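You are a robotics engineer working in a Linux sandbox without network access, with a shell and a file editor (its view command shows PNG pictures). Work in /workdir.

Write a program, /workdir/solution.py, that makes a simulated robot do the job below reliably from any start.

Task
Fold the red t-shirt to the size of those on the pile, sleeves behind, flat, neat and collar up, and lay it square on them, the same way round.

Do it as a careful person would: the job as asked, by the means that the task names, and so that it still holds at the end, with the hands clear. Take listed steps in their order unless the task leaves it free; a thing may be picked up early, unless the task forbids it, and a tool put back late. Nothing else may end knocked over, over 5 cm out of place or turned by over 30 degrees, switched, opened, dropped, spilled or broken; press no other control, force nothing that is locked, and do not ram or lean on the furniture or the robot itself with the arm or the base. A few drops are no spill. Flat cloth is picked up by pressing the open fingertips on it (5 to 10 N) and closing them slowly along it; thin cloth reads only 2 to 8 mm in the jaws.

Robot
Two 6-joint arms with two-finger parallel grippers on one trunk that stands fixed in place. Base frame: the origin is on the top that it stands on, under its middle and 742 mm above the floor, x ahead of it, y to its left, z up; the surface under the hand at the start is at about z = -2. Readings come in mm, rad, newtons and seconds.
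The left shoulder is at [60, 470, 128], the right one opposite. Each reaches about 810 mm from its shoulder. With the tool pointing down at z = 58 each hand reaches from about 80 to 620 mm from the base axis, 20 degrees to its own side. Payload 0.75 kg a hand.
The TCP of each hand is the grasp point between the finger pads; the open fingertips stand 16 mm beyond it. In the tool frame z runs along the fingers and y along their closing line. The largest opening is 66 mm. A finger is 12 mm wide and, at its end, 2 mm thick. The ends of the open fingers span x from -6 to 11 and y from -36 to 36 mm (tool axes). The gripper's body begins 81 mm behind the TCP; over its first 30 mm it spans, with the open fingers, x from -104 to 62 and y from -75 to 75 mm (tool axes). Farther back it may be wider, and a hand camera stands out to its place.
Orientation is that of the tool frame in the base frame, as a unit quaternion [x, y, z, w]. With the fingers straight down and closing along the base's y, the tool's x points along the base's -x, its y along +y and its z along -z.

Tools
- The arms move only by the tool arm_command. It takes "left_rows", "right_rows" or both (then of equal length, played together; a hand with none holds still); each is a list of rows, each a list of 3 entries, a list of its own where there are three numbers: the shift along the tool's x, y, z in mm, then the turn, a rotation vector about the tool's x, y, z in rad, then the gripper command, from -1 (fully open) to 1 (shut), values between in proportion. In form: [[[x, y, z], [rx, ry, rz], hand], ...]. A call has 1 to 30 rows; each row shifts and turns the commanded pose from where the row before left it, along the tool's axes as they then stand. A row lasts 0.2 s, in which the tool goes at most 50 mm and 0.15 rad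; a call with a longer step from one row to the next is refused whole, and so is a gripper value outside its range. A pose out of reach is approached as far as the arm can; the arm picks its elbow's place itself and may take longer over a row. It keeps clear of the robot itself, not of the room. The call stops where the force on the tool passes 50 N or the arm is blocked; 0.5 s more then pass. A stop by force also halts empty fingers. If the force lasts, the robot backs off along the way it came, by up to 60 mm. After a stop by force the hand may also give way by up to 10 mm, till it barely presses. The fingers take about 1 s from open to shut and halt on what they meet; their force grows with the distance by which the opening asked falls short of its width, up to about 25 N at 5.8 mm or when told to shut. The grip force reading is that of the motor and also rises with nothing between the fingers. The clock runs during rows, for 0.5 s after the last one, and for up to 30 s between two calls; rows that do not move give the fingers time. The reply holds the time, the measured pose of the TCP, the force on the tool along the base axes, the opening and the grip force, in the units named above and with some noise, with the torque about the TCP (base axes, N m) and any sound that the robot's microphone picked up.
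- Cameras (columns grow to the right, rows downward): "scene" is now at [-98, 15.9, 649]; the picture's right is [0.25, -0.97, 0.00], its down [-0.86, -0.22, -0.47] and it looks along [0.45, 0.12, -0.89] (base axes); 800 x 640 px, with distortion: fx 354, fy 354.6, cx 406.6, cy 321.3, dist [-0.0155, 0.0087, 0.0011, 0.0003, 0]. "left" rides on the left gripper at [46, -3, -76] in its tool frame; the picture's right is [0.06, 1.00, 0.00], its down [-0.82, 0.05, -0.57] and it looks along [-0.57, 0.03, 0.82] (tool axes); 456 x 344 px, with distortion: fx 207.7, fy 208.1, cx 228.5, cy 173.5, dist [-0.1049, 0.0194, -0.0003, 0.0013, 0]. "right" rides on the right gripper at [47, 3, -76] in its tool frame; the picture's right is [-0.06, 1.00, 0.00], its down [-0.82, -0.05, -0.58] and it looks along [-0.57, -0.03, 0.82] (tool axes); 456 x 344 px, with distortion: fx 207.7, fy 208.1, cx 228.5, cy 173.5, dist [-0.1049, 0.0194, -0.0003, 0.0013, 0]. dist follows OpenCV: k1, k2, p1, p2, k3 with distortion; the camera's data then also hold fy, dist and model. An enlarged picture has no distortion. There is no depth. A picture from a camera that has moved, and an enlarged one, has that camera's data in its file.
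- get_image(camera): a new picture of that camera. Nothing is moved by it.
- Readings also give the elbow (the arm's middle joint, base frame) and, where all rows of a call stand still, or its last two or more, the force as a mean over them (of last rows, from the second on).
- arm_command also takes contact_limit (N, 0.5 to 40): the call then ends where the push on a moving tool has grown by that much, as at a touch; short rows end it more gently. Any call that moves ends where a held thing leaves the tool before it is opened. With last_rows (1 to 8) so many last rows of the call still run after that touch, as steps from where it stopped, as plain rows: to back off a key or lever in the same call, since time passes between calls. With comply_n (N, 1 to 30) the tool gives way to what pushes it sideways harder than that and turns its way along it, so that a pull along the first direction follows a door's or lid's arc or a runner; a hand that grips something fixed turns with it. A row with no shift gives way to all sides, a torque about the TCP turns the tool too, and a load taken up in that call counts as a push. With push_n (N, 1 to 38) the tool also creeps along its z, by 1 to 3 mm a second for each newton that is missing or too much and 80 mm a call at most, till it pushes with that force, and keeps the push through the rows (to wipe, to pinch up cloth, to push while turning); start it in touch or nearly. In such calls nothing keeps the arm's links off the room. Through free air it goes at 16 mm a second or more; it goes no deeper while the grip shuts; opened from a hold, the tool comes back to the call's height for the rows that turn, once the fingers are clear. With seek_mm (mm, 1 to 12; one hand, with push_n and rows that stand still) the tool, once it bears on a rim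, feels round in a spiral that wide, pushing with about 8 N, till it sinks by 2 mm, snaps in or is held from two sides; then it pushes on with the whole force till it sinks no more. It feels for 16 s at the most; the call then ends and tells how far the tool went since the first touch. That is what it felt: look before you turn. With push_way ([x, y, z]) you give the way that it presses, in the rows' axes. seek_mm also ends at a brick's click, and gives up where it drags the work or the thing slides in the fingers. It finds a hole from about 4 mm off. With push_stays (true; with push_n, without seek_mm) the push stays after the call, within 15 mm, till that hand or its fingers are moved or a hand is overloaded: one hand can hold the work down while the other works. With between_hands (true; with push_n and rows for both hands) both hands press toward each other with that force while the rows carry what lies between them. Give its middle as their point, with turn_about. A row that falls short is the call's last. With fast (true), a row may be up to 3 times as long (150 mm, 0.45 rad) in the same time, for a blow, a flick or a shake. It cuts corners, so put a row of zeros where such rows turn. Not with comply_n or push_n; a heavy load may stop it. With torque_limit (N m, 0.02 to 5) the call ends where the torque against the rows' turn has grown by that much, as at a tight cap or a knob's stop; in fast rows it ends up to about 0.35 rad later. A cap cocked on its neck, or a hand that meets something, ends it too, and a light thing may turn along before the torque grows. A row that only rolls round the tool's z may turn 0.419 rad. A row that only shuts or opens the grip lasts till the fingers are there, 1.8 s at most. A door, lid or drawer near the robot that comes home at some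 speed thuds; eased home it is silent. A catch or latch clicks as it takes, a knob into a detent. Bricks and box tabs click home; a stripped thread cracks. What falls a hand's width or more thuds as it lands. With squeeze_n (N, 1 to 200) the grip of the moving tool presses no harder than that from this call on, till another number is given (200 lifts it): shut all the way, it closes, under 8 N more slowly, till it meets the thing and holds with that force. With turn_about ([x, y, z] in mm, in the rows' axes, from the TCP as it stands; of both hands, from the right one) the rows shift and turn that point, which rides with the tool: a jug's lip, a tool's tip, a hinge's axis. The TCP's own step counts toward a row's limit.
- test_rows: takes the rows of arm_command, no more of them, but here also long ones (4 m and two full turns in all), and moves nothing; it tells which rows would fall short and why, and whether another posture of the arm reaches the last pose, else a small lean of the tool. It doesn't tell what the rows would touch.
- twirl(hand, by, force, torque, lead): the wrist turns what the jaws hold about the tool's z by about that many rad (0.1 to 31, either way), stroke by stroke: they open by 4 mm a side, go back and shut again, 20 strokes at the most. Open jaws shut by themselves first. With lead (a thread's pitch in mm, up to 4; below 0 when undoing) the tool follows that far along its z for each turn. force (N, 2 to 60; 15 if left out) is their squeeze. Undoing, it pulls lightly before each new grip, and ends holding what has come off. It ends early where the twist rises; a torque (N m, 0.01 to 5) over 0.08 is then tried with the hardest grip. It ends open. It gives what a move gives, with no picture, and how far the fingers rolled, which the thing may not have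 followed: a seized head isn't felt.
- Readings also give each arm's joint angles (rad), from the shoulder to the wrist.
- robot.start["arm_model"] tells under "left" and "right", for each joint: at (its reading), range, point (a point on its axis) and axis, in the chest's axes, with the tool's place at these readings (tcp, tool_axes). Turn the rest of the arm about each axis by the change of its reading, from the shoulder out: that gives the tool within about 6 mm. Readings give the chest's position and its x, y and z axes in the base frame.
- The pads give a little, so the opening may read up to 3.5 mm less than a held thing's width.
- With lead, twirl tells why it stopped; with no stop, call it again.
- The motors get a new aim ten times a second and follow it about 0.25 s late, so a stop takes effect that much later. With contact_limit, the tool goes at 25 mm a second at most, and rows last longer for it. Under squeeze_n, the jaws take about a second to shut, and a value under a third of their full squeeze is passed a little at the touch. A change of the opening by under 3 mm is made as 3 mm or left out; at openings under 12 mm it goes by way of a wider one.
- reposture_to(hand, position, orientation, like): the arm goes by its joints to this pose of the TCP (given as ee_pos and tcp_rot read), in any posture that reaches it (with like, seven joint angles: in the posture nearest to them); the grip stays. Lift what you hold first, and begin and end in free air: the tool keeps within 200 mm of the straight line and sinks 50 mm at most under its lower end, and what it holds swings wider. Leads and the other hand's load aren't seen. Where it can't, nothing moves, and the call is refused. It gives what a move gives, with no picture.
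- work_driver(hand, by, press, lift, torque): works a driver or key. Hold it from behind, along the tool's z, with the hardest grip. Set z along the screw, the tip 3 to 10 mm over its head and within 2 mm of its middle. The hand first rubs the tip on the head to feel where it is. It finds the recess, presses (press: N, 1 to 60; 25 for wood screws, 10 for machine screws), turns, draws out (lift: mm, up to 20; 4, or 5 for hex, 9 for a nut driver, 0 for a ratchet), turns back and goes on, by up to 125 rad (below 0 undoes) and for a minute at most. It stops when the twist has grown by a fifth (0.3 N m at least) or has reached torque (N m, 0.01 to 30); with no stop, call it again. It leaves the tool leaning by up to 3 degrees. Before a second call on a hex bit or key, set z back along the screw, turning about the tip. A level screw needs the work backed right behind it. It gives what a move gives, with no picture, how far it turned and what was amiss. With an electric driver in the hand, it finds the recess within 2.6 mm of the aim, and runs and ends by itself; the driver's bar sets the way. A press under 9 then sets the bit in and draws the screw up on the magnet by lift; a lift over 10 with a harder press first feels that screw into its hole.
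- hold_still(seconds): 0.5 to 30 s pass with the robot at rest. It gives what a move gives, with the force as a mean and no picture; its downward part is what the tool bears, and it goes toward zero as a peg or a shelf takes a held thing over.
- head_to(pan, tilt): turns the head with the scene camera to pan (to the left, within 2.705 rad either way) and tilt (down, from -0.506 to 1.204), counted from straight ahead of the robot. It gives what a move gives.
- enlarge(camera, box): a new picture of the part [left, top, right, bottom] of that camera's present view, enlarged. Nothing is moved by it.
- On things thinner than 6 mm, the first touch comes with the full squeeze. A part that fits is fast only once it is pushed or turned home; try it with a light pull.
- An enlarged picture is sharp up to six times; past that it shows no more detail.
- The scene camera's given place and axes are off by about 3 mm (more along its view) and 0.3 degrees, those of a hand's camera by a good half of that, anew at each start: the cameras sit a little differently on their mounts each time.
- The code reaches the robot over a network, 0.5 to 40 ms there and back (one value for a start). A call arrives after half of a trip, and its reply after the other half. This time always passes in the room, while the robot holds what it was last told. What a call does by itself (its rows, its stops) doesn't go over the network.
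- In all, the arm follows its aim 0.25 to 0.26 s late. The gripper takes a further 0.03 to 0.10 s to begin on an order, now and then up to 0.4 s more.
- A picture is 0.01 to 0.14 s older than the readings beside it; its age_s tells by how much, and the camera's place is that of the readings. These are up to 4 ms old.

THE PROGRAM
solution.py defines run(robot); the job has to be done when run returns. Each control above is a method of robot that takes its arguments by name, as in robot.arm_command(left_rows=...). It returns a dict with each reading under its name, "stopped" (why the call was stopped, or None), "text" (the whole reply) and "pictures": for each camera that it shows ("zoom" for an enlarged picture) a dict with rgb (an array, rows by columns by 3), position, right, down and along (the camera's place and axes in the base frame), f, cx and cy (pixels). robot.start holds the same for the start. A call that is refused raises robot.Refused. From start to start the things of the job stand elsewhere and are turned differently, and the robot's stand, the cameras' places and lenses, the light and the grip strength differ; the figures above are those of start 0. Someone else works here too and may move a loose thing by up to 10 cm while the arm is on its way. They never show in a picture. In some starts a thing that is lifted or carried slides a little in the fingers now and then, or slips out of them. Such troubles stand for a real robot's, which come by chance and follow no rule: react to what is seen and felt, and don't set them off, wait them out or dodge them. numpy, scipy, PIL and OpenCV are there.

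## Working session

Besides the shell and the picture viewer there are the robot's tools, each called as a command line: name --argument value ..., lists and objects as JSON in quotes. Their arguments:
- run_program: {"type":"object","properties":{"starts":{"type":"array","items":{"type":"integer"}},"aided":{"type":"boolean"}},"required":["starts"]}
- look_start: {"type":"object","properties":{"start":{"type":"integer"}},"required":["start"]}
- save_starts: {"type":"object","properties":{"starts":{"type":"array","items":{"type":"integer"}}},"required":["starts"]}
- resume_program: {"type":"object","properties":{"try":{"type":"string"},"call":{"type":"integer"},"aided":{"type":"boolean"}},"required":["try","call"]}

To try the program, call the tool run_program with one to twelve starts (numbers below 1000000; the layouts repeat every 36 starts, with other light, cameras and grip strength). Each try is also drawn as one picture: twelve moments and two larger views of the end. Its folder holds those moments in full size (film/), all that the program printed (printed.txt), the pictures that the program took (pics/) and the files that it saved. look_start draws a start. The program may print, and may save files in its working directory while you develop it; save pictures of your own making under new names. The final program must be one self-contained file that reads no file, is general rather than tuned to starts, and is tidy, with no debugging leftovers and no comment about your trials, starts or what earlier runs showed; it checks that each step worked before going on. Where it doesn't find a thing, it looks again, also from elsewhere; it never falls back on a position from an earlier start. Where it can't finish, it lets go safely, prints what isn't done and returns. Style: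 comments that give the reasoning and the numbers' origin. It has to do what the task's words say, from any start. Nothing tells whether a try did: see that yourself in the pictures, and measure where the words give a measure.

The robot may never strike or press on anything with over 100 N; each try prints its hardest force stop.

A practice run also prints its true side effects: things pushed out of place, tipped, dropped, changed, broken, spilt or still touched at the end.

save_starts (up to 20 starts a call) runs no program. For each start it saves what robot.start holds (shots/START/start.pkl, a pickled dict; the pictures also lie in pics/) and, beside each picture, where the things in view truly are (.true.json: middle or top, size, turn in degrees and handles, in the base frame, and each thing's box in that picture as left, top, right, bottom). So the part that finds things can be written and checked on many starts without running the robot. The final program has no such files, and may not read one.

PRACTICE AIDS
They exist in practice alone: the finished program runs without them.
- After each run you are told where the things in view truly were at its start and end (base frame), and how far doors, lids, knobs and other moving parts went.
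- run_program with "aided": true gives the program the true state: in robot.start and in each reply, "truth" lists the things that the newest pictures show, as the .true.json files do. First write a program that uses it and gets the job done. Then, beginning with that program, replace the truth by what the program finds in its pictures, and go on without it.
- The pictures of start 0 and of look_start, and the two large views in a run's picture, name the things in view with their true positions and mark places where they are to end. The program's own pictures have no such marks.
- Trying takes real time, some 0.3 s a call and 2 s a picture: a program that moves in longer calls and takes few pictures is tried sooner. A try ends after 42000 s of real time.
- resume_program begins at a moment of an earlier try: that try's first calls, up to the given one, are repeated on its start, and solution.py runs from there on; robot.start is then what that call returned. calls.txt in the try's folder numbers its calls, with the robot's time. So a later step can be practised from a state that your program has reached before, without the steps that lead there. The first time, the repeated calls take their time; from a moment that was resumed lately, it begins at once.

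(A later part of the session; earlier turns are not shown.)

View /workdir/v/m.png

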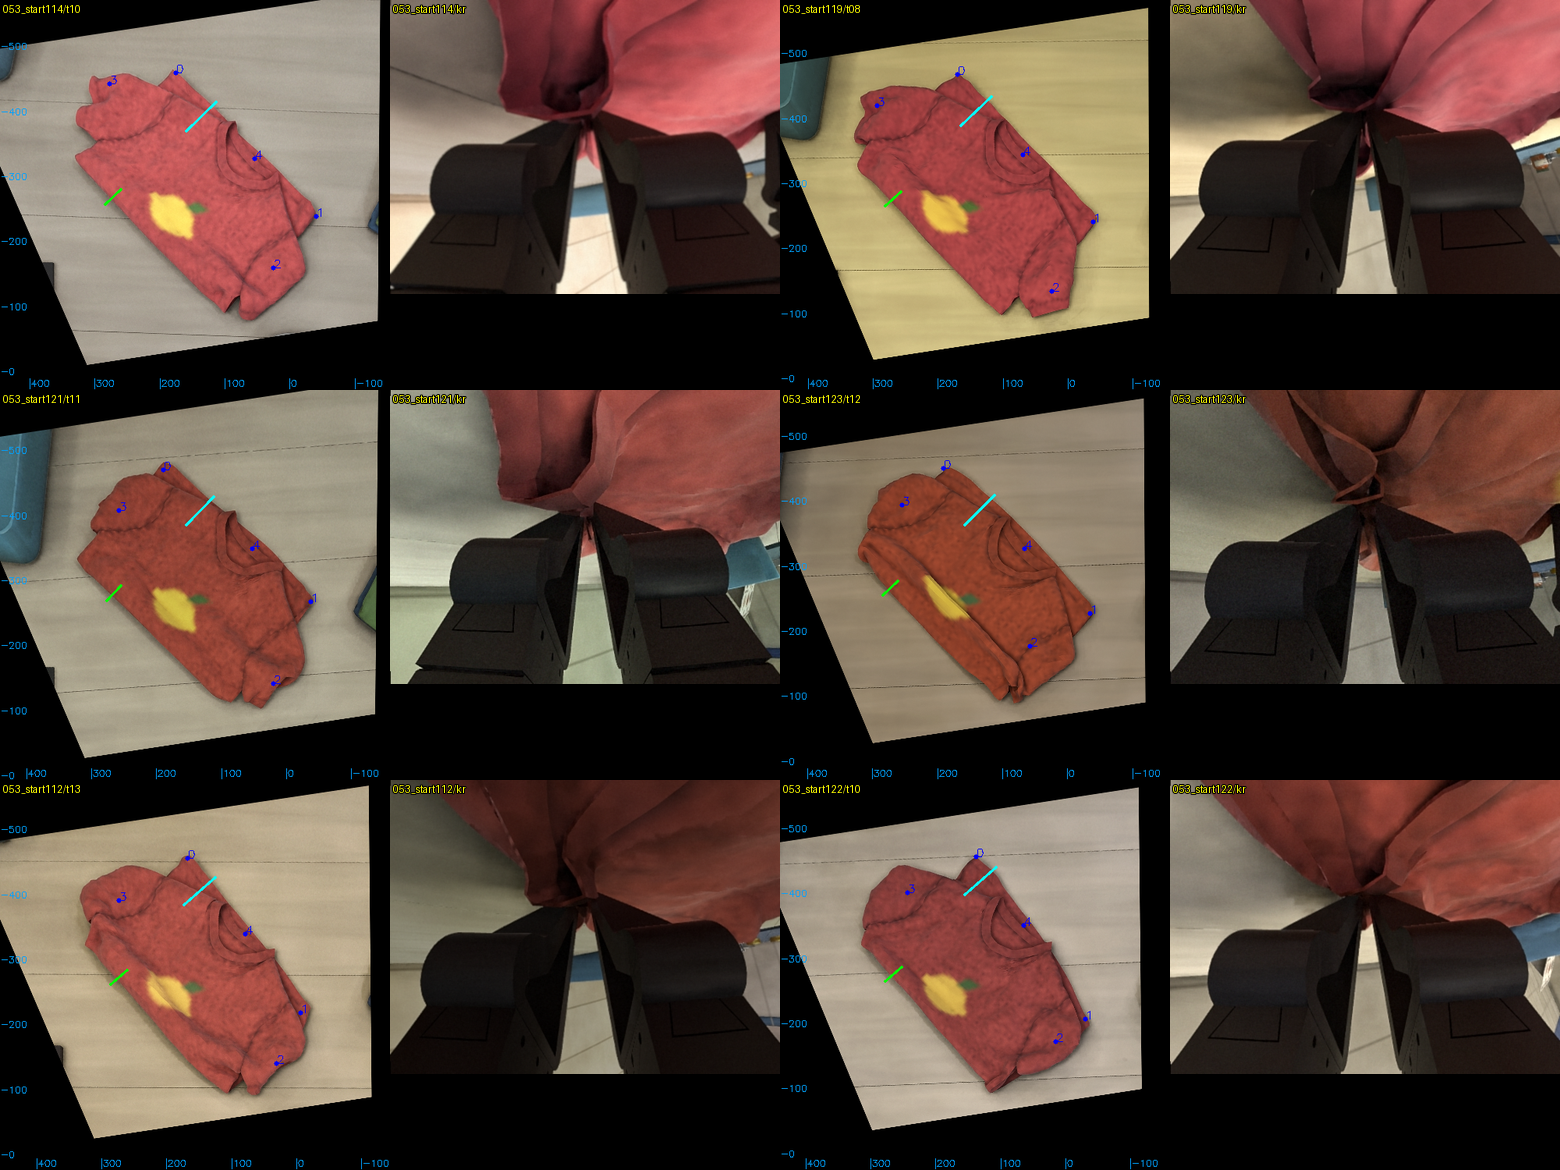

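```bash
cd /workdir && wc -l src/*.py && cat src/a_base.py
```

```text
  260 src/a_base.py
  249 src/b_see.py
  290 src/c_arms.py
  748 src/d_job.py
  131 src/z_dev.py
 1678 total
"""Fold the red t-shirt and lay it on the pile.

The shirt is opened by lifting it at two corners and laying it down again, till
it lies flat, face down, collar toward the robot. Sides and sleeves are folded
onto its back and the hem up to the collar. The packet is then lifted by its
fold and turned over onto the pile, which brings the collar on top.

Lengths are in mm, angles in rad. A place on the table is a complex number
x + iy, a direction is one of length 1, and multiplying by it turns.
"""
from collections import namedtuple
from itertools import combinations, product
import re

import cv2
import numpy as np
from scipy.ndimage import gaussian_filter1d, maximum_filter1d
from scipy.spatial import cKDTree
from scipy.spatial.transform import Rotation

HANDS = ("left", "right")
SIDE = {"left": 1, "right": -1}

# The robot, from its description and its arm model.
SHOULDER = {"left": 60 + 470j, "right": 60 - 470j}
SHOULDER_Z = 128
UPPER_ARM, FOREARM = 306, 300
TCP_TO_TIP, WRIST_TO_TIP = 16, 216
# A little inside the joints' ends; the elbow keeps 0.43 rad from straight, where it would be weak and jerky.
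JOINT_RANGES = np.array([(-3, 3), (-1.5, 1.38), (0.43, 2.8), (-1.6, 1.6), (-1.7, 2.1), (-2.9, 2.9)])
EASY_ROLL, FULL_ROLL = 1.35, 2.6        # the joint ends at 3.1
FULL_OPENING = 66
MOST_ROWS = 30
MAST = -15 + 0j             # carries the scene camera
# Middles of balls of about 30 mm radius that cover the gripper's body (tool axes, from the tips).
BODY = np.array([(0, -50, -120), (0, 0, -120), (0, 50, -120), (35, 0, -105),
                 (-45, 0, -130), (-80, 0, -130), (0, 0, -175), (0, 0, -220)])

# The robot stands on the work top, so that is within about 1 cm of z = 0. This is near
# enough for the cameras; the fingers find the top by touch each time.
TABLE_Z = -4
PILE_HEIGHT = 36            # two folded shirts
PACKET_HEIGHT = 52          # the middle of the rounded edge of a third one on top
TUB_HEIGHT = 70

# Half the outline of the flat shirt: along its axis from the collar + i * across.
# Collar tip, shoulder, upper and lower end of the cuff, armpit, hem corner.
HALF_SHIRT = np.array([51j, 8 + 60j, 105 + 243j, 187 + 198j, 172 + 158j, 430 + 157j])
HEM = HALF_SHIRT[-1]
FLAT_AREA = 145000
CHEST = 165                 # from the collar tips to the middle of the print
WAIST = 232                 # from the hem to the halving pinch; the fold forms about 20 nearer the hem
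LEAD = 21                   # of the hem beyond the halved shirt's shoulders: it then ends just short of the collar's tips
CREASE = 87                 # from the axis to a side fold: about half the pile's width


class Failed(Exception):
    """A step did not work."""


# ------------------------------------------------------------------ geometry

def unit(z):
    return z / np.maximum(np.abs(z), 1e-9)


def dot(a, b):
    return (a * np.conj(b)).real


def turn(angle):
    return np.exp(1j * angle)


def xy(places):
    return np.stack([np.real(places), np.imag(places)], axis=-1)


def xyz(places, z):
    return np.stack(np.broadcast_arrays(np.real(places), np.imag(places), z), axis=-1).astype(float)


def landing(start, rays, height):
    """Where rays from `start` meet the level `height` above the table."""
    reach = (TABLE_Z + height - start[..., 2]) / np.minimum(rays[:, 2], -1e-3)
    return (start + reach[:, None] * rays) @ (1, 1j, 0)


def resample(line, spacing):
    """Evenly spaced points along a polyline."""
    line = np.asarray(line, complex)
    run = np.r_[0, np.cumsum(np.abs(np.diff(line)))]
    return np.interp(np.arange(0, run[-1], spacing), run, line)


def mirrored(half, spacing):
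    """Points all round the shape of which `half` is the left half."""
    return resample(np.r_[half, np.conj(half)[::-1], half[0]], spacing)


def grid(low, high, spacing):
    """Points filling the rectangle between two corners."""
    return np.add.outer(np.arange(low.real, high.real + 1, spacing),
                        1j * np.arange(low.imag, high.imag + 1, spacing))


class Frame(namedtuple("Frame", "origin axis")):
    """A thing's own coordinates on the table. The length of `axis` is its scale."""

    def at(self, own):
        return self.origin + self.axis * own

    def own(self, place):
        return (place - self.origin) / self.axis

    def carry(self, own):
        return Frame(self.at(own.origin), self.axis * own.axis)

    def relative(self, frame):
        return Frame(self.own(frame.origin), frame.axis / self.axis)

    def along(self, distance):
        return Frame(self.at(distance), self.axis)

    @property
    def ahead(self):
        return unit(self.axis)


class Outline:
    """A closed outline on the table: anticlockwise points with their outward normals."""

    SPACING = 2

    def __init__(self, ring, height):
        self.height = height
        self.area = (np.conj(ring) * np.roll(ring, -1)).imag.sum() / 2
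        if self.area < 0:
            ring, self.area = ring[::-1], -self.area
        ring = gaussian_filter1d(ring, 1.5, mode="wrap")
        self.points = resample(np.r_[ring, ring[0]], self.SPACING)
        self.normals = -1j * unit(np.roll(self.points, -2) - np.roll(self.points, 2))
        self.tree = cKDTree(xy(self.points))

    def distance(self, places):
        return self.tree.query(xy(places))[0]

    def covers(self, places):
        nearest = self.tree.query(xy(places))[1]
        return dot(places - self.points[nearest], self.normals[nearest]) < 0

    def filled(self, spacing=10):
        corners = [complex(*corner) for corner in (self.tree.mins, self.tree.maxes)]
        places = grid(*corners, spacing).ravel()
        return np.r_[self.points, places[self.covers(places)]]

    def edge(self, near, direction, half_width=6):
        """Where the line through `near` leaves the shape going along `direction`."""
        own = (self.points - near) / direction
        hits = own.real[(np.abs(own.imag) < half_width) & (dot(self.normals, direction) > 0)]
        if not len(hits):
            raise Failed("the shirt's edge is not where it should be")
        closest = hits[np.argmin(np.abs(hits))]
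        return near + direction * hits[np.abs(hits - closest) < 15].mean()

    def corners(self, leg=30):
        """(place, outward direction, bend) of each corner that points outward."""
        steps = leg // self.SPACING
        before = unit(self.points - np.roll(self.points, steps))
        after = unit(np.roll(self.points, -steps) - self.points)
        bend = np.angle(after / before)
        peaks = (bend == maximum_filter1d(bend, steps + 1, mode="wrap")) & (bend > 0.5)
        return [(self.points[i], unit(before[i] - after[i]), bend[i]) for i in np.flatnonzero(peaks)]

    def fit(self, shape, frame, weights=1.0, spread=(15, 0.1, 0.04)):
        """Shift, turn and scale `frame` a little, so that `shape`, given in it, lies on the outline.

        `spread` is how much of each is to be expected. Points without a partner count less and less.
        """
        stiffness = np.diag(1 / np.array([spread[0], *spread]) ** 2)
        weights = np.broadcast_to(weights, shape.shape)
        weights = 2 * weights / weights.sum()       # as telling as eight points good to 2 mm
        change, fitted = np.zeros(4), frame
        for doubt in (30, 20, 20, 12, 12, 8, 8, 6, 6, 6):
            places = fitted.at(shape)
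            gap, partner = self.tree.query(xy(places))
            normal, arm = self.normals[partner], places - fitted.origin
            slope = np.c_[normal.real, normal.imag, dot(1j * arm, normal), dot(arm, normal)]
            pull = slope.T * weights / (1 + (gap / doubt) ** 2) ** 2
            miss = dot(places - self.points[partner], normal)
            change -= np.linalg.solve(pull @ slope + stiffness, pull @ miss + stiffness @ change)
            fitted = Frame(frame.origin + complex(*change[:2]), frame.axis * np.exp(change[3] + 1j * change[2]))
        return fitted


# ------------------------------------------------------------------ pictures

class Picture:
    """A camera's picture, sorted into the colours of the things."""

    def __init__(self, data):
        self.position = np.array(data["position"], float)
        self.axes = np.array([data["right"], data["down"], data["along"]], float)
        self.lens = np.array([[data["f"], 0, data["cx"]], [0, data.get("fy", data["f"]), data["cy"]], [0, 0, 1]])
        self.distortion = np.array(data.get("dist", np.zeros(5)), float)

        # The pale top is taken for white, which cancels the light's and the camera's colour cast.
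        rgb = cv2.GaussianBlur(np.asarray(data["rgb"], np.float32), (0, 0), 0.8) + 4
        top, bottom = rgb.max(axis=2), rgb.min(axis=2)
        pale = (bottom > 0.6 * np.percentile(bottom, 97)) & (np.abs(np.log(rgb[..., 0] / rgb[..., 1])) < 0.25)
        white = np.median(rgb[pale], axis=0) if pale.mean() > 0.02 else np.full(3, top.max())
        r, g, b = cv2.split(rgb / white.astype(np.float32))
        self.light = (r + g + b) / 3
        self.yellow = (g > 1.3 * b) & (0.9 * g < r) & (r < 1.4 * g) & (g > 0.55)
        self.red = (r > 1.18 * g + 0.1) & (r > 1.2 * b) & ~self.yellow
        self.green = (g > 1.17 * r) & (g > 1.08 * b) & (g > 0.2)
        self.blue = (b > 1.15 * r + 0.15) & (b > g)
        self.black = (np.maximum(r, g) < 0.42) & ~self.red

    def pixels(self, points):
        seen = (np.reshape(points, (-1, 3)) - self.position) @ self.axes.T
        found = cv2.projectPoints(seen, np.zeros(3), np.zeros(3), self.lens, self.distortion)[0]
        return found.reshape(np.shape(points)[:-1] + (2,))

    def rays(self, pixels):
        flat = cv2.undistortPoints(np.asarray(pixels, float).reshape(-1, 1, 2), self.lens, self.distortion)[:, 0]
        return np.c_[flat, np.ones(len(flat))] @ self.axes

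    def sample(self, layer, places, height):
        """The values of `layer` at places in the room; zero outside the picture."""
        column, row = np.moveaxis(np.rint(self.pixels(xyz(places, TABLE_Z + height))).astype(int), -1, 0)
        inside = (row >= 0) & (row < layer.shape[0]) & (column >= 0) & (column < layer.shape[1])
        return layer[row * inside, column * inside] * inside

    @staticmethod
    def borders(mask):
        mask = cv2.morphologyEx(mask.astype(np.uint8), cv2.MORPH_OPEN, np.ones((3, 3)))
        mask = cv2.morphologyEx(mask, cv2.MORPH_CLOSE, np.ones((3, 3)))
        rings = cv2.findContours(mask, cv2.RETR_EXTERNAL, cv2.CHAIN_APPROX_NONE)[0]
        return [ring[:, 0] for ring in rings if len(ring) > 60]

    def outline(self, mask, height):
        """The largest garment-sized patch of `mask` within the arms' reach, or None."""
        rings = [landing(self.position, self.rays(ring), height) for ring in self.borders(mask)]
        found = [Outline(ring, height) for ring in rings
                 if -100 < ring.mean().real < 620 and abs(ring.mean().imag) < 640
                 and np.abs(ring - ring.mean()).max() < 450]
        return max((o for o in found if o.area > 100 ** 2), key=lambda o: o.area, default=None)

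    def shirt(self, height):
        return self.outline(self.red | self.yellow, height)

    def shirt_edge(self):
        """Rays to the shirt's true edge: not where a finger or the picture's frame cuts it off."""
        hidden = cv2.morphologyEx(self.black.astype(np.uint8), cv2.MORPH_OPEN, np.ones((3, 3)))
        hidden[:len(hidden) // 3] = 0       # the fingers don't reach into the top third: that is shadow
        hidden[[0, -1]] = hidden[:, [0, -1]] = 1
        hidden = cv2.dilate(hidden, np.ones((11, 11)))
        edge = [p for ring in self.borders(self.red | self.yellow) for p in ring if not hidden[p[1], p[0]]]
        return self.rays(edge) if edge else np.zeros((0, 3))
```

```bash
cd /workdir && cat src/b_see.py
```

```text
# ------------------------------------------------------------------ recognising things

def find_square_end(outline, chest, depth):
    """The frame, in its middle and pointing inward, of a straight edge as wide as the shirt's body, from which
    both sides run on squarely for `depth`, and which lies below the chest if that shows. None if there is none."""
    corner = 1j * HEM.imag
    shape = resample([corner + depth, corner, -corner, -corner + depth], 6)
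    best, best_miss = None, 9
    for (a, _, _), (b, _, _) in combinations(outline.corners(), 2):
        if 220 < abs(a - b) < 350:
            axis = 1j * unit(a - b)
            axis *= 1 if dot(axis, outline.points.mean() - a) > 0 else -1
            end = outline.fit(shape, Frame((a + b) / 2, axis), spread=(30, 0.2, 0.01))
            miss = np.sqrt(np.mean(outline.distance(end.at(shape)) ** 2))
            below_chest = not chest or abs(end.own(chest.origin) - (HEM.real - CHEST)) < 70
            if miss < best_miss and 0.92 < abs(end.axis) < 1.08 and below_chest:
                best, best_miss = end, miss
    return best


def free_length(outline, hem):
    """How far up from the hem both sides are clear of the sleeves."""
    own = hem.own(outline.points)
    return own.real[(np.abs(own.imag) > HEM.imag + 22) & (own.real > 60)].min(initial=260)


def find_chest(outline, picture):
    """The frame of the print on the chest, pointing to the collar, or None if it doesn't show.

    It is a lemon with a leaf at its upper right. If the leaf is hidden: most of the shirt lies below the print.
    """
    places = outline.filled(3)
    lemon = places[picture.sample(picture.yellow, places, 8)]
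    if 9 * len(lemon) < 1000:
        return None
    around = lemon.mean() + grid(-70 - 70j, 70 + 70j, 2).ravel()
    leaf = around[picture.sample(picture.green, around, 8) & outline.covers(around)]
    if 4 * len(leaf) < 70:
        return Frame(lemon.mean(), unit(lemon.mean() - places.mean()))
    return Frame(lemon.mean(), unit(leaf.mean() - lemon.mean()) * turn(0.36))


def could_be_hem(outline, a, b):
    """Whether a straight edge about as long as the hem runs between two corners."""
    return 265 < abs(a - b) < 340 and outline.distance(resample([a, b], 10)).max() < 30


def find_hem_corners(outline, chest):
    """(place, outward direction) of both corners of the hem, if it lies open:
    those of a square end, or the ends of a straight edge below the chest."""
    sides = np.array([1j, -1j])
    hem = find_square_end(outline, chest, 130)
    if hem:
        return [(outline.points[np.abs(outline.points - hem.at(side * HEM.imag + 30 * (side - 1))).argmin()],
                 hem.ahead * unit(side - 1)) for side in sides]
    corners = [(place, outward) for place, outward, bend in outline.corners() if bend > 0.9]
    if not (chest and corners):
        return None
    expected = chest.at(CHEST - HEM.real + sides * HEM.imag)
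    found = [min(corners, key=lambda corner: abs(corner[0] - place)) for place in expected]
    places = np.array([place for place, _ in found])
    return found if could_be_hem(outline, *places) and np.abs(places - expected).max() < 90 else None


def find_flat(outline, chest, leeway):
    """If the shirt lies flat, face up and collar away from the robot: the frame of the line on which to lift it
    for halving. A print more than `leeway` off its place means that the front has slid over the back."""
    hem = chest and find_square_end(outline, chest, 190)
    if hem is None or hem.ahead.real < 0.7:
        return None
    shoulder = resample([HEM.real + 60j, HEM.real - 42 + 140j], 10)
    if outline.distance(hem.at(np.r_[shoulder, np.conj(shoulder)])).max() > 18 + leeway:
        return None
    astray = hem.own(chest.origin) - (HEM.real - CHEST)
    waist = WAIST + astray.real / 2
    if abs(astray) > leeway or free_length(outline, hem) < waist + 10:
        return None
    return Frame(hem.at(waist), hem.ahead)


def find_collar(picture, expected, height, reach):
    """The frame between the collar's tips, within `reach` of `expected`, and how clearly it shows:
    by what part the shadows to both sides of its front band, which is 14 wide, are darker than that."""
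    across = np.linspace(-0.92, 0.92, 31)
    neckline = resample(62 * (np.abs(across) ** 2.1 - 1) + 56j * across, 3)
    normals = 1j * unit(np.gradient(neckline))
    shifts = grid(-reach, reach, 3).ravel()
    cloth = picture.light * cv2.erode(picture.red.astype(np.uint8), np.ones((3, 3)))
    light = np.array([picture.sample(cloth, expected.at(shifts[:, None] + neckline + off * normals), height)
                      for off in (10, 7, 2, -2, -7, -10)])
    shadows, band = np.minimum(light[[0, 4]], light[[1, 5]]), light[2:4].mean(axis=0) + 1e-6
    clarity = np.mean(np.clip(1 - shadows / band, -0.2, 0.2) * light.all(axis=0), axis=(0, 2))
    # A collar that is drawn out of shape matches about as well in several places: take their middle.
    return expected.along(np.average(shifts, weights=np.exp(clarity / 0.007))), clarity.max()


# The halved shirt: its frame lies in the middle of the fold. Then come two places in that frame: between the
# collar's tips, and where the line of the left side fold meets the shoulder's edge. The hem lies `lead` beyond that.
Halved = namedtuple("Halved", "frame collar shoulder lead")


def find_halved(outline, picture, laid):
    corner = 1j * HEM.imag
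    fold = outline.fit(resample([corner + 25, corner, -corner, -corner + 25], 6), laid.along(-20), spread=(30, 0.2, 0.03))
    fold = Frame(fold.origin, fold.ahead)
    collar = fold.own(find_collar(picture, fold.along(HEM.real / 2 + 8), 8, 34 + 34j)[0].origin)
    shoulder = collar + complex(-np.interp(CREASE, HALF_SHIRT[:3].imag, HALF_SHIRT[:3].real), CREASE)
    edge = fold.own(outline.edge(fold.at(shoulder), fold.axis))
    # The shoulder slopes away, so farther out the hem shows from under it, unless it falls far short.
    own = fold.own(outline.points[dot(outline.normals, fold.axis) > 0.98]) - edge
    showing = own[(own.imag > -10) & (own.imag < 70) & (own.real > -40)]
    hem = edge + (min(np.median(showing.real), 0) if len(showing) > 6 else -20)
    shoulder = min(edge, shoulder, key=np.real)
    return Halved(fold, collar, shoulder, (hem - shoulder).real)


class Box(namedtuple("Box", "frame length width")):
    """A folded shirt: its frame lies in its middle and points along its length."""

    def filled(self, margin=0):
        corner = complex(self.length / 2 + margin, self.width / 2 + margin)
        return self.frame.at(grid(-corner, corner, 10)).ravel()

    def beyond(self, places):
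        """How far places lie beyond the ends, and beyond the sides."""
        return np.abs(xy(self.frame.own(places))) - (self.length / 2, self.width / 2)


def fit_box(outline, about):
    """The rectangle whose sides the outline follows, lengthwise within 45 degrees of `about`."""
    # Raised to the fourth power, the directions of all four sides agree.
    sides = unit(np.roll(outline.points, 20) - outline.points) / about
    axis = about * turn(np.angle(np.sum(sides ** 4)) / 4)
    ends = [np.percentile(dot(outline.points, way)[dot(outline.normals, way) > 0.7], 70)
            for way in axis * np.array([1, -1, 1j, -1j])]
    middle = axis * complex(ends[0] - ends[1], ends[2] - ends[3]) / 2
    return Box(Frame(middle, axis), ends[0] + ends[1], ends[2] + ends[3])


def find_pile(picture, about=None):
    """The top shirt of the pile, with its frame pointing to its collar (which lies `about` that way), or None."""
    outline = picture.outline(picture.green, PILE_HEIGHT - 10)
    if outline is None:
        return None
    box = fit_box(outline, about or 1)
    if about:
        return box
    if box.width > box.length:
        box = fit_box(outline, 1j * box.frame.axis)
    # The collar's band and shadow make one end's middle much less even than the other's.
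    band = grid(box.length / 2 - 75 - 20j, box.length / 2 - 22 + 20j, 2)
    contrast = [picture.sample(picture.light, box.frame.at(end * band), PILE_HEIGHT).mean(axis=1).std()
                for end in (1, -1)]
    axis = box.frame.axis * (1 if contrast[0] > contrast[1] else -1)
    return box._replace(frame=Frame(box.frame.origin, axis))


# The folded shirt is gauged against the pile at both ends of each side, going round from the left shoulder.
OUTWARD = np.repeat([1, -1j, -1, 1j], 2)
ENDWARD = OUTWARD * np.tile([1j, -1j], 4)
FLUSH = np.array([7, 5, 3, 3, 1, 1, 3, 3])          # what the gauges read on a twin of the pile's shirts
SETTLING = np.array([-12, -1, 6, 5, 6, 12, -3, 1])  # how they change as the shirt is let go and patted flat

Packet = namedtuple("Packet", "box overhangs aside faults")


def judge_packet(outline, picture, pile, held=()):
    """Measure the folded shirt on the pile, which may still be `held` at two places: how far it stands out at
    each gauge, how far left of its middle the collar lies, and its faults, each as a part of what is allowed."""
    box = fit_box(outline, pile.frame.axis)
    own, middle = pile.frame.own(outline.points), pile.frame.own(box.frame.origin)
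    reach = [dot(own, out)[dot(own - middle, end) > 45].max(initial=0) for out, end in zip(OUTWARD, ENDWARD)]
    overhangs = reach - np.abs(dot(complex(pile.length, pile.width) / 2, OUTWARD)) - FLUSH
    if held:
        overhangs += SETTLING
        overhangs[0] = overhangs[:2].mean()     # the pinched shoulder goes half way to the level of the free one
    collar_end, right, fold_end, left = sides = overhangs.reshape(4, 2)
    collar, clarity = find_collar(picture, box.frame.along(box.length / 2), PACKET_HEIGHT + 8, 36 + 60j)
    aside = box.frame.own(collar.origin).imag
    # What stands higher than the rest seems farther from the camera than it is.
    nearer = outline.points - 14 * unit(outline.points - complex(*picture.position[:2]))
    jutting = np.minimum(box.beyond(outline.points).max(axis=1), box.beyond(nearer).max(axis=1))
    for place in held:      # the fingers draw out a tuft, which sinks back when they let go
        jutting[np.abs(outline.points - place) < 75] -= 15
    around = box.filled(60)
    bare = box.beyond(around[picture.sample(picture.green, around, PILE_HEIGHT - 10)]).max(axis=1)
    return Packet(box, overhangs, aside, {
        "its length is wrong": abs(collar_end.max() + fold_end.max()) / 25,
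        "its width is wrong": abs(right.max() + left.max()) / 25,
        "its edges are off the pile's": np.abs(overhangs).max() / 25,
        "it lies askew": np.abs(np.diff(sides)).max() / 25,
        "it leaves the pile bare": np.sort(np.r_[bare, np.zeros(4)])[-4] / 25,
        "something sticks out": jutting.max() / 15,
        "it is not square": (1 - outline.area / (box.length * box.width)) / (0.22 if held else 0.15),
        "its collar is not in the middle": abs(aside) / 28,
        "its collar does not show": (0.045 / max(clarity, 0.03)) ** 2})


def hand_error(views, outline, place, floor=None):
    """How far a hand has to aim beside `place` to meet it, or None if the shirt isn't as in `outline`.

    The hand's readings are up to 1 cm and 6 degrees off, but its camera is true to its fingers. So the hand is
    shifted and turned about its fingertips till the edge in its `views` (picture, read pose) lies on the outline.
    `floor` is the height that it read on the table.
    """
    tips, cameras, rays = [], [], []
    for picture, pose in views:
        edge = picture.shirt_edge()
        seen = landing(picture.position, edge, outline.height)
        chosen = np.unique(np.round(seen / 4), return_index=True)[1]
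        for ray in edge[chosen[np.abs(seen[chosen] - place) < 200]]:
            tips.append(pose.point((0, 0, 0)))
            cameras.append(picture.position - tips[-1])
            rays.append(ray)
    if len(rays) < 15:
        return None
    tips, cameras, rays = map(np.array, (tips, cameras, rays))

    def edge_with(error):
        spin = Rotation.from_rotvec(error[3:])
        return landing(tips + error[:3] + spin.apply(cameras), spin.apply(rays), outline.height)

    expected = np.array([0, 0, 0 if floor is None else TABLE_Z - floor, 0, 0, 0])
    stiffness = np.diag(1 / np.array([12, 12, 7 if floor is None else 1.5, 0.04, 0.04, 0.04]) ** 2)
    error = expected.astype(float)
    for doubt in (30, 25, 20, 15, 12, 10, 8, 8, 6, 6, 6, 6):
        seen = edge_with(error)
        gap, partner = outline.tree.query(xy(seen))
        normal = outline.normals[partner]
        slope = np.array([dot(edge_with(error + nudge) - seen, normal) / 1e-4 for nudge in 1e-4 * np.eye(6)])
        # The edge's height is unsure, which tells the more the flatter a ray is. Six points in a row count as one.
        slant = dot(rays @ (1, 1j, 0), normal) / rays[:, 2]
        unsure = 1 + (np.abs(seen - place) / 50) ** 2 + (slant * (1 + outline.height / 4)) ** 2
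        pull = slope / (6 * 1.5 ** 2 * unsure) / (1 + gap ** 2 / (doubt ** 2 + 9 * unsure)) ** 2
        miss = dot(seen - outline.points[partner], normal)
        error -= np.linalg.solve(pull @ slope.T + stiffness, pull @ miss + stiffness @ (error - expected))
    agreeing = np.average(gap < 6 + outline.height / 3, weights=1 / unsure)
    return -complex(*error[:2]) if agreeing > 0.5 and np.hypot(*error[:2]) < 35 else None


def find_tub(picture):
    """Places covered by the tub. Only under it is there blue both at table and at rim height."""
    places = grid(100 - 700j, 760 + 760j, 10)
    covered = picture.sample(picture.blue, places, 0) & picture.sample(picture.blue, places, TUB_HEIGHT)
    covered = cv2.morphologyEx(covered.astype(np.uint8), cv2.MORPH_CLOSE, np.ones((5, 5)))
    covered = cv2.morphologyEx(covered, cv2.MORPH_OPEN, np.ones((5, 5)))
    return places[cv2.dilate(covered, np.ones((5, 5))) > 0]     # the rim is wider than the foot
```

```bash
cd /workdir && cat src/c_arms.py
```

```text
# ------------------------------------------------------------------ poses of the hands

def leaning(lean):
    """The rotation that swings downward fingertips toward `lean`, by its length."""
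    return Rotation.from_rotvec([lean.imag, -lean.real, 0]).as_matrix()


def orientation(facing, lean=0j):
    """Fingers down, the tool's -x along `facing`; then leaning."""
    return leaning(lean) @ [[-facing.real, -facing.imag, 0], [-facing.imag, facing.real, 0], [0, 0, -1]]


class Pose(namedtuple("Pose", "place z rot opening")):
    """Where the fingertips are, how the tool is turned and how far it is open."""

    def moved(self, by=0, up=0, **changes):
        return self._replace(place=self.place + by, z=self.z + up, **changes)

    def point(self, in_tool):
        return xyz(self.place, self.z) + np.asarray(in_tool) @ self.rot.T

    @property
    def facing(self):
        return unit(complex(self.rot[1, 1] - self.rot[0, 0], -self.rot[1, 0] - self.rot[0, 1]))

    @property
    def lowest(self):
        """The height of the lowest corner of the fingertips, which span x from -6 to 11."""
        return self.point([(x, y * self.opening / 2, 0) for x in (-6, 11) for y in (-1, 1)])[:, 2].min()

    @property
    def lean(self):
        return np.arccos(np.clip(-self.rot[2, 2], -1, 1))


def joints(hand, pose):
    """Heading, upper arm from upright, elbow from straight, forearm's twist, wrist's bend and tool's roll."""
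    x, y, z = pose.point((0, 0, -WRIST_TO_TIP)) - xyz(SHOULDER[hand], SHOULDER_Z)
    span = np.clip(np.linalg.norm((x, y, z)), 10, UPPER_ARM + FOREARM)
    elbow = np.arccos((span ** 2 - UPPER_ARM ** 2 - FOREARM ** 2) / (2 * UPPER_ARM * FOREARM))
    heading, upper = np.arctan2(y, x), np.arctan2(np.hypot(x, y), z) - np.angle(UPPER_ARM + FOREARM * turn(elbow))
    tool = Rotation.from_euler("ZY", (heading, upper + elbow)).as_matrix().T @ pose.rot
    sideways = tool[0] + 1j * tool[1]
    twist = np.angle(sideways[2] ** 2) / 2
    sideways /= turn(twist)
    return np.array([heading, upper, elbow, twist, np.arctan2(sideways[2].real, tool[2, 2]),
                     np.arctan2(*sideways[:2].imag)])


def pose_of(hand, angles, opening):
    heading, upper, elbow = angles[:3]
    wrist = (UPPER_ARM + FOREARM * turn(elbow)) * turn(upper)      # up + i * outward
    rot = (Rotation.from_euler("ZY", (heading, upper + elbow)) * Rotation.from_euler("ZYZ", angles[3:])).as_matrix()
    x, y, z = WRIST_TO_TIP * rot[:, 2]
    return Pose(SHOULDER[hand] + wrist.imag * turn(heading) + complex(x, y), SHOULDER_Z + wrist.real + z, rot, opening)


def reachable(hand, pose):
    angles = joints(hand, pose)
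    return np.all((JOINT_RANGES[:, 0] < angles) & (angles < JOINT_RANGES[:, 1]))


def clear_of_wall(pose):
    return pose.point(BODY)[:, 0].max() < FAR_LIMIT - 30


def has_room(hand, pose):
    """Whether the forearm and the gripper's body keep clear of the mast, the arm's own base and the wall."""
    body = pose.point(BODY)[:, :2] @ (1, 1j)
    forearm = SHOULDER[hand] + np.linspace(0.5, 1, 11) * (body[-1] - SHOULDER[hand])
    return (abs(pose.place - MAST) > 120 and np.abs(np.r_[body, forearm] - MAST).min() > 85
            and np.abs(body - SHOULDER[hand]).min() > 143 and clear_of_wall(pose))


def carrying(hand, place, z, facing, opening=0, lean=0j):
    """The pose at a place. If the reach asks for that, it leans away from the shoulder, and at last falls a little short."""
    away = unit(place - SHOULDER[hand])
    for short, kept in product((0, 10, 20, 35), lean * np.array([1, 0.6, 0.3, 0])):
        for more in np.arange(0, 1.55 - abs(kept), 0.05):
            pose = Pose(place - short * away, z, orientation(facing, kept + more * away), opening)
            if reachable(hand, pose) and clear_of_wall(pose):
                return pose
    raise Failed(f"the {hand} hand does not reach far enough")


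def nearest_reachable(hand, pose):
    """The pose with the fingers swung as little as the reach asks.
    The wrist stays bent down and to one side: passing through straight it would have to flip."""
    swings = sorted(grid(-1.4 - 1.4j, 0.5 + 0.5j, 0.1).ravel(), key=abs)
    for short, swing in product((0, 15, 35), swings):
        swung = pose.moved(short * unit(SHOULDER[hand] - pose.place), rot=pose.rot @ leaning(swing))
        twist, bend = joints(hand, swung)[3:5]
        if -0.2 < twist < 1.35 and bend * np.cos(twist) > 0.25 and reachable(hand, swung) and has_room(hand, swung):
            return swung
    raise Failed(f"the {hand} hand does not reach far enough")


def apart(poses):
    left, right = (pose.point(BODY) for pose in poses)
    return np.linalg.norm(left[:, None] - right, axis=2).min() > 90


def carrying_both(places, heights, facings, tilt=0j):
    """Poses for the left and the right hand side by side, their bodies leaning apart as far as they must."""
    inward = unit(places[1] - places[0])
    for lean in np.arange(0, 1.3, 0.1):
        poses = [carrying(hand, place, z, facing, 0, tilt + lean * inward * SIDE[hand])
                 for hand, place, z, facing in zip(HANDS, places, heights, facings)]
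        if apart(poses):
            return poses
    raise Failed("the hands would meet")


def withdrawn(hand, pose, distance):
    """The pose drawn back along the fingers, or more steeply if there is no room behind them."""
    x, y, z = -distance * pose.rot[:, 2]
    lean = pose.lean * unit(complex(*pose.rot[:2, 2]))
    for part in (1, 0.5, 0):
        back = carrying(hand, pose.place + part * complex(x, y), pose.z + max(z, distance / 2), pose.facing,
                        pose.opening, lean)
        if has_room(hand, back):
            break
    return back


def looking(hand, pose):
    """The pose from which the hand's camera has the place of `pose` and its surroundings in clear view."""
    back = withdrawn(hand, pose.moved(opening=FULL_OPENING), 125)
    aside = back.moved(-35 * pose.facing)
    return aside if reachable(hand, aside) and has_room(hand, aside) else back


# A pinch on the cloth's edge: one finger on the cloth and one, `outward` of it, on the table, so that
# all layers come between them. `slack` is how far the closing line may be turned from `outward`.
# The hand faces to the side of `facing`, or else away from its shoulder. On thick cloth the inner finger
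# would hold the outer one off the table, and the lowest layers would pass under it: so the hand is tilted
# by `dip`, outer finger down, and goes inward by `scoop` as it shuts.
Grip = namedtuple("Grip", "place outward opening slack facing dip scoop", defaults=[None, 0, 0])


def pinching(hand, grip):
    """(cost, pose) for each way to make a pinch. For reach, the hand leans about the closing line."""
    away = grip.facing or grip.place - SHOULDER[hand]
    ways = []
    for twist, lean in product(np.linspace(-1, 1, 7) * grip.slack, np.arange(0, 1.01, 0.05)):
        facing = 1j * grip.outward * turn(twist)
        facing *= 1 if dot(facing, away) > 0 else -1
        # The fingers' ends span x from -6 to 11; leaning, they bear on the corner at 11.
        bearing = 2.5 + 6 * min(1, lean / 0.3)
        rot = orientation(facing, lean * facing)
        rot = rot @ Rotation.from_rotvec([grip.dip * np.sign(dot(1j * facing, grip.outward)), 0, 0]).as_matrix()
        pose = Pose(grip.place + bearing * facing, TABLE_Z, rot, grip.opening)
        if has_room(hand, pose) and reachable(hand, pose) and reachable(hand, pose.moved(up=45)):
            ways.append((lean + 0.7 * abs(twist), pose))
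    return ways


def plan_pinch(grips):
    """The most upright poses for one or two pinches that keep the hands apart, or None."""
    ways = product(*(pinching(hand, grip) for hand, grip in grips.items()))
    for way in sorted(ways, key=lambda way: sum(cost ** 2 for cost, _ in way)):
        poses = [pose for _, pose in way]
        if len(poses) == 1 or apart(poses):
            return dict(zip(grips, poses))
    return None


# ------------------------------------------------------------------ moving

class Arms:
    """Turns way points into rows. Rows count from the commanded pose, so that is kept here as `aim`."""

    def __init__(self, robot):
        self.robot = robot
        self.readings = robot.hold_still(seconds=0.5)
        self.aim = {hand: self.read(hand) for hand in HANDS}

    def read(self, hand):
        rot = Rotation.from_quat(self.readings[hand + "_tcp_rot"]).as_matrix()
        x, y, z = np.array(self.readings[hand + "_ee_pos"]) + TCP_TO_TIP * rot[:, 2]
        return Pose(complex(x, y), z, rot, min(self.readings[hand + "_opening"], FULL_OPENING))

    def holds(self, hand):
        """Empty jaws read 0; one ply of the shirt reads about 1 mm."""
        return self.aim[hand].opening == 0 and self.read(hand).opening > 0.6

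    def move(self, ways, step=46, **options):
        """Go through each hand's list of poses, both hands in step. Returns the hand that touched, if any."""
        tracks = {hand: [self.aim[hand]] for hand in ways}
        legs = list(zip(*ways.values()))
        for goals, stride in zip(legs, np.broadcast_to(step, len(legs))):
            starts = [track[-1] for track in tracks.values()]
            turns = [Rotation.from_matrix(a.rot.T @ b.rot).as_rotvec() for a, b in zip(starts, goals)]
            longest = max(np.hypot(abs(b.place - a.place), b.z - a.z) for a, b in zip(starts, goals))
            count = int(np.ceil(max(1, longest / stride, np.linalg.norm(turns, axis=1).max() / 0.147)))
            for track, a, b, spin in zip(tracks.values(), starts, goals, turns):
                track += [Pose(a.place + part * (b.place - a.place), a.z + part * (b.z - a.z),
                               a.rot @ Rotation.from_rotvec(part * spin).as_matrix(), b.opening)
                          for part in np.arange(1, count + 1) / count]
        played, touched = self.play({hand: track[:MOST_ROWS + 1] for hand, track in tracks.items()}, options)
        rest = {hand: track[played + 1:] for hand, track in tracks.items()}
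        return self.move(rest, **options) if any(rest.values()) and not touched else touched

    def play(self, tracks, options):
        """One call. Returns how many rows it played, and the hand that touched, if any.

        A row that falls short ends the call. If that was by under a centimetre, the move can go on from there.
        """
        rows = {hand + "_rows": [self.row(a, b) for a, b in zip(track, track[1:])] for hand, track in tracks.items()}
        try:
            self.readings = self.robot.arm_command(**rows, **options)
        except self.robot.Refused as refusal:
            raise Failed(f"a move was refused: {refusal}") from None
        stopped = self.readings["stopped"] or ""
        touch = re.search(r"\((\w+) hand\).*as much as was asked", stopped)
        short = re.search(r"(\w+) hand out of reach.*?row (\d+).*?short by (\d+)", self.readings["text"])
        played = int(short[2]) if short else max(map(len, rows.values()))
        for hand, track in tracks.items():
            self.aim[hand] = track[played]
            if stopped or short:
                self.settle(hand)
        if stopped and not touch:
            raise Failed(f"a move was {stopped.split(' (the')[0]}")
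        if short and int(short[3]) >= 10:
            raise Failed(f"the {short[1]} hand does not reach far enough")
        return played, touch and touch[1]

    def settle(self, hand):
        """Count on from where the hand has really got to."""
        self.aim[hand] = self.read(hand)._replace(opening=self.aim[hand].opening)

    @staticmethod
    def row(a, b):
        tcp = (0, 0, -TCP_TO_TIP)
        return [(a.rot.T @ (b.point(tcp) - a.point(tcp))).tolist(),
                Rotation.from_matrix(a.rot.T @ b.rot).as_rotvec().tolist(),
                float(np.clip(1 - 2 * b.opening / FULL_OPENING, -1, 1))]

    def swing(self, hand, goal):
        """Way points on which all joints turn evenly, so that none meets its end; raised where they would dip."""
        start, parts, way = self.aim[hand], np.linspace(0, 1, 5)[1:-1], []
        for part in parts:
            angles = (1 - part) * joints(hand, start) + part * joints(hand, goal)
            pose, lowest = pose_of(hand, angles, goal.opening), start.z + part * (goal.z - start.z)
            while (pose.z < lowest or not clear_of_wall(pose)) and angles[1] > JOINT_RANGES[1, 0]:
                angles[1] -= 0.02
                pose = pose_of(hand, angles, goal.opening)
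            way.append(pose)
        return way + [goal]

    def approach(self, poses, distance=75):
        """Bring the empty hands to poses over the table, from `distance` behind them."""
        self.move({hand: self.swing(hand, withdrawn(hand, goal, distance)) + [goal] for hand, goal in poses.items()})

    def touch_down(self, hands, surface=TABLE_Z):
        """Lower the hands till they touch. Joint friction also sets off the stop, so high ones don't count."""
        hands = list(hands)
        for _ in range(10):
            touched = self.move({hand: [self.aim[hand]._replace(z=surface - 20)] for hand in hands},
                                step=5, contact_limit=5)
            if touched and self.read(touched).lowest < surface + 14:
                hands.remove(touched)
            if not hands:
                return
            if not touched:
                break
        raise Failed("the fingers did not find the table")

    def pressed(self, hand):
        """The aim that makes a touching hand press with 5 to 10 N.

        The soft arm gives with the square of its reach, and a little outward too.
        """
        out = self.aim[hand].place - SHOULDER[hand]
        depth = 2.5 + 1.1 * (abs(out) / 200) ** 2
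        return self.aim[hand].moved(-0.4 * depth * unit(out))._replace(z=self.read(hand).z - depth)

    def shut(self, shifts):
        """Shut the fingers while the hands shift, and wait till they are there: the cloth reads 8 mm at most."""
        ways = {hand: [self.aim[hand].moved(shift, opening=0)] * 2 for hand, shift in shifts.items()}
        if any(shifts.values()):    # in steps, so that the hands keep up with the fingers
            for hand, shift in shifts.items():
                ways[hand][:0] = [self.aim[hand].moved(part * shift, opening=opening) for part, opening
                                  in zip(np.linspace(0.2, 1, 7), np.linspace(self.aim[hand].opening, 15, 7))]
        self.move(ways, squeeze_n=24)
        for _ in range(3):
            if max(self.read(hand).opening for hand in shifts) > 8:
                self.readings = self.robot.hold_still(seconds=0.5)
```

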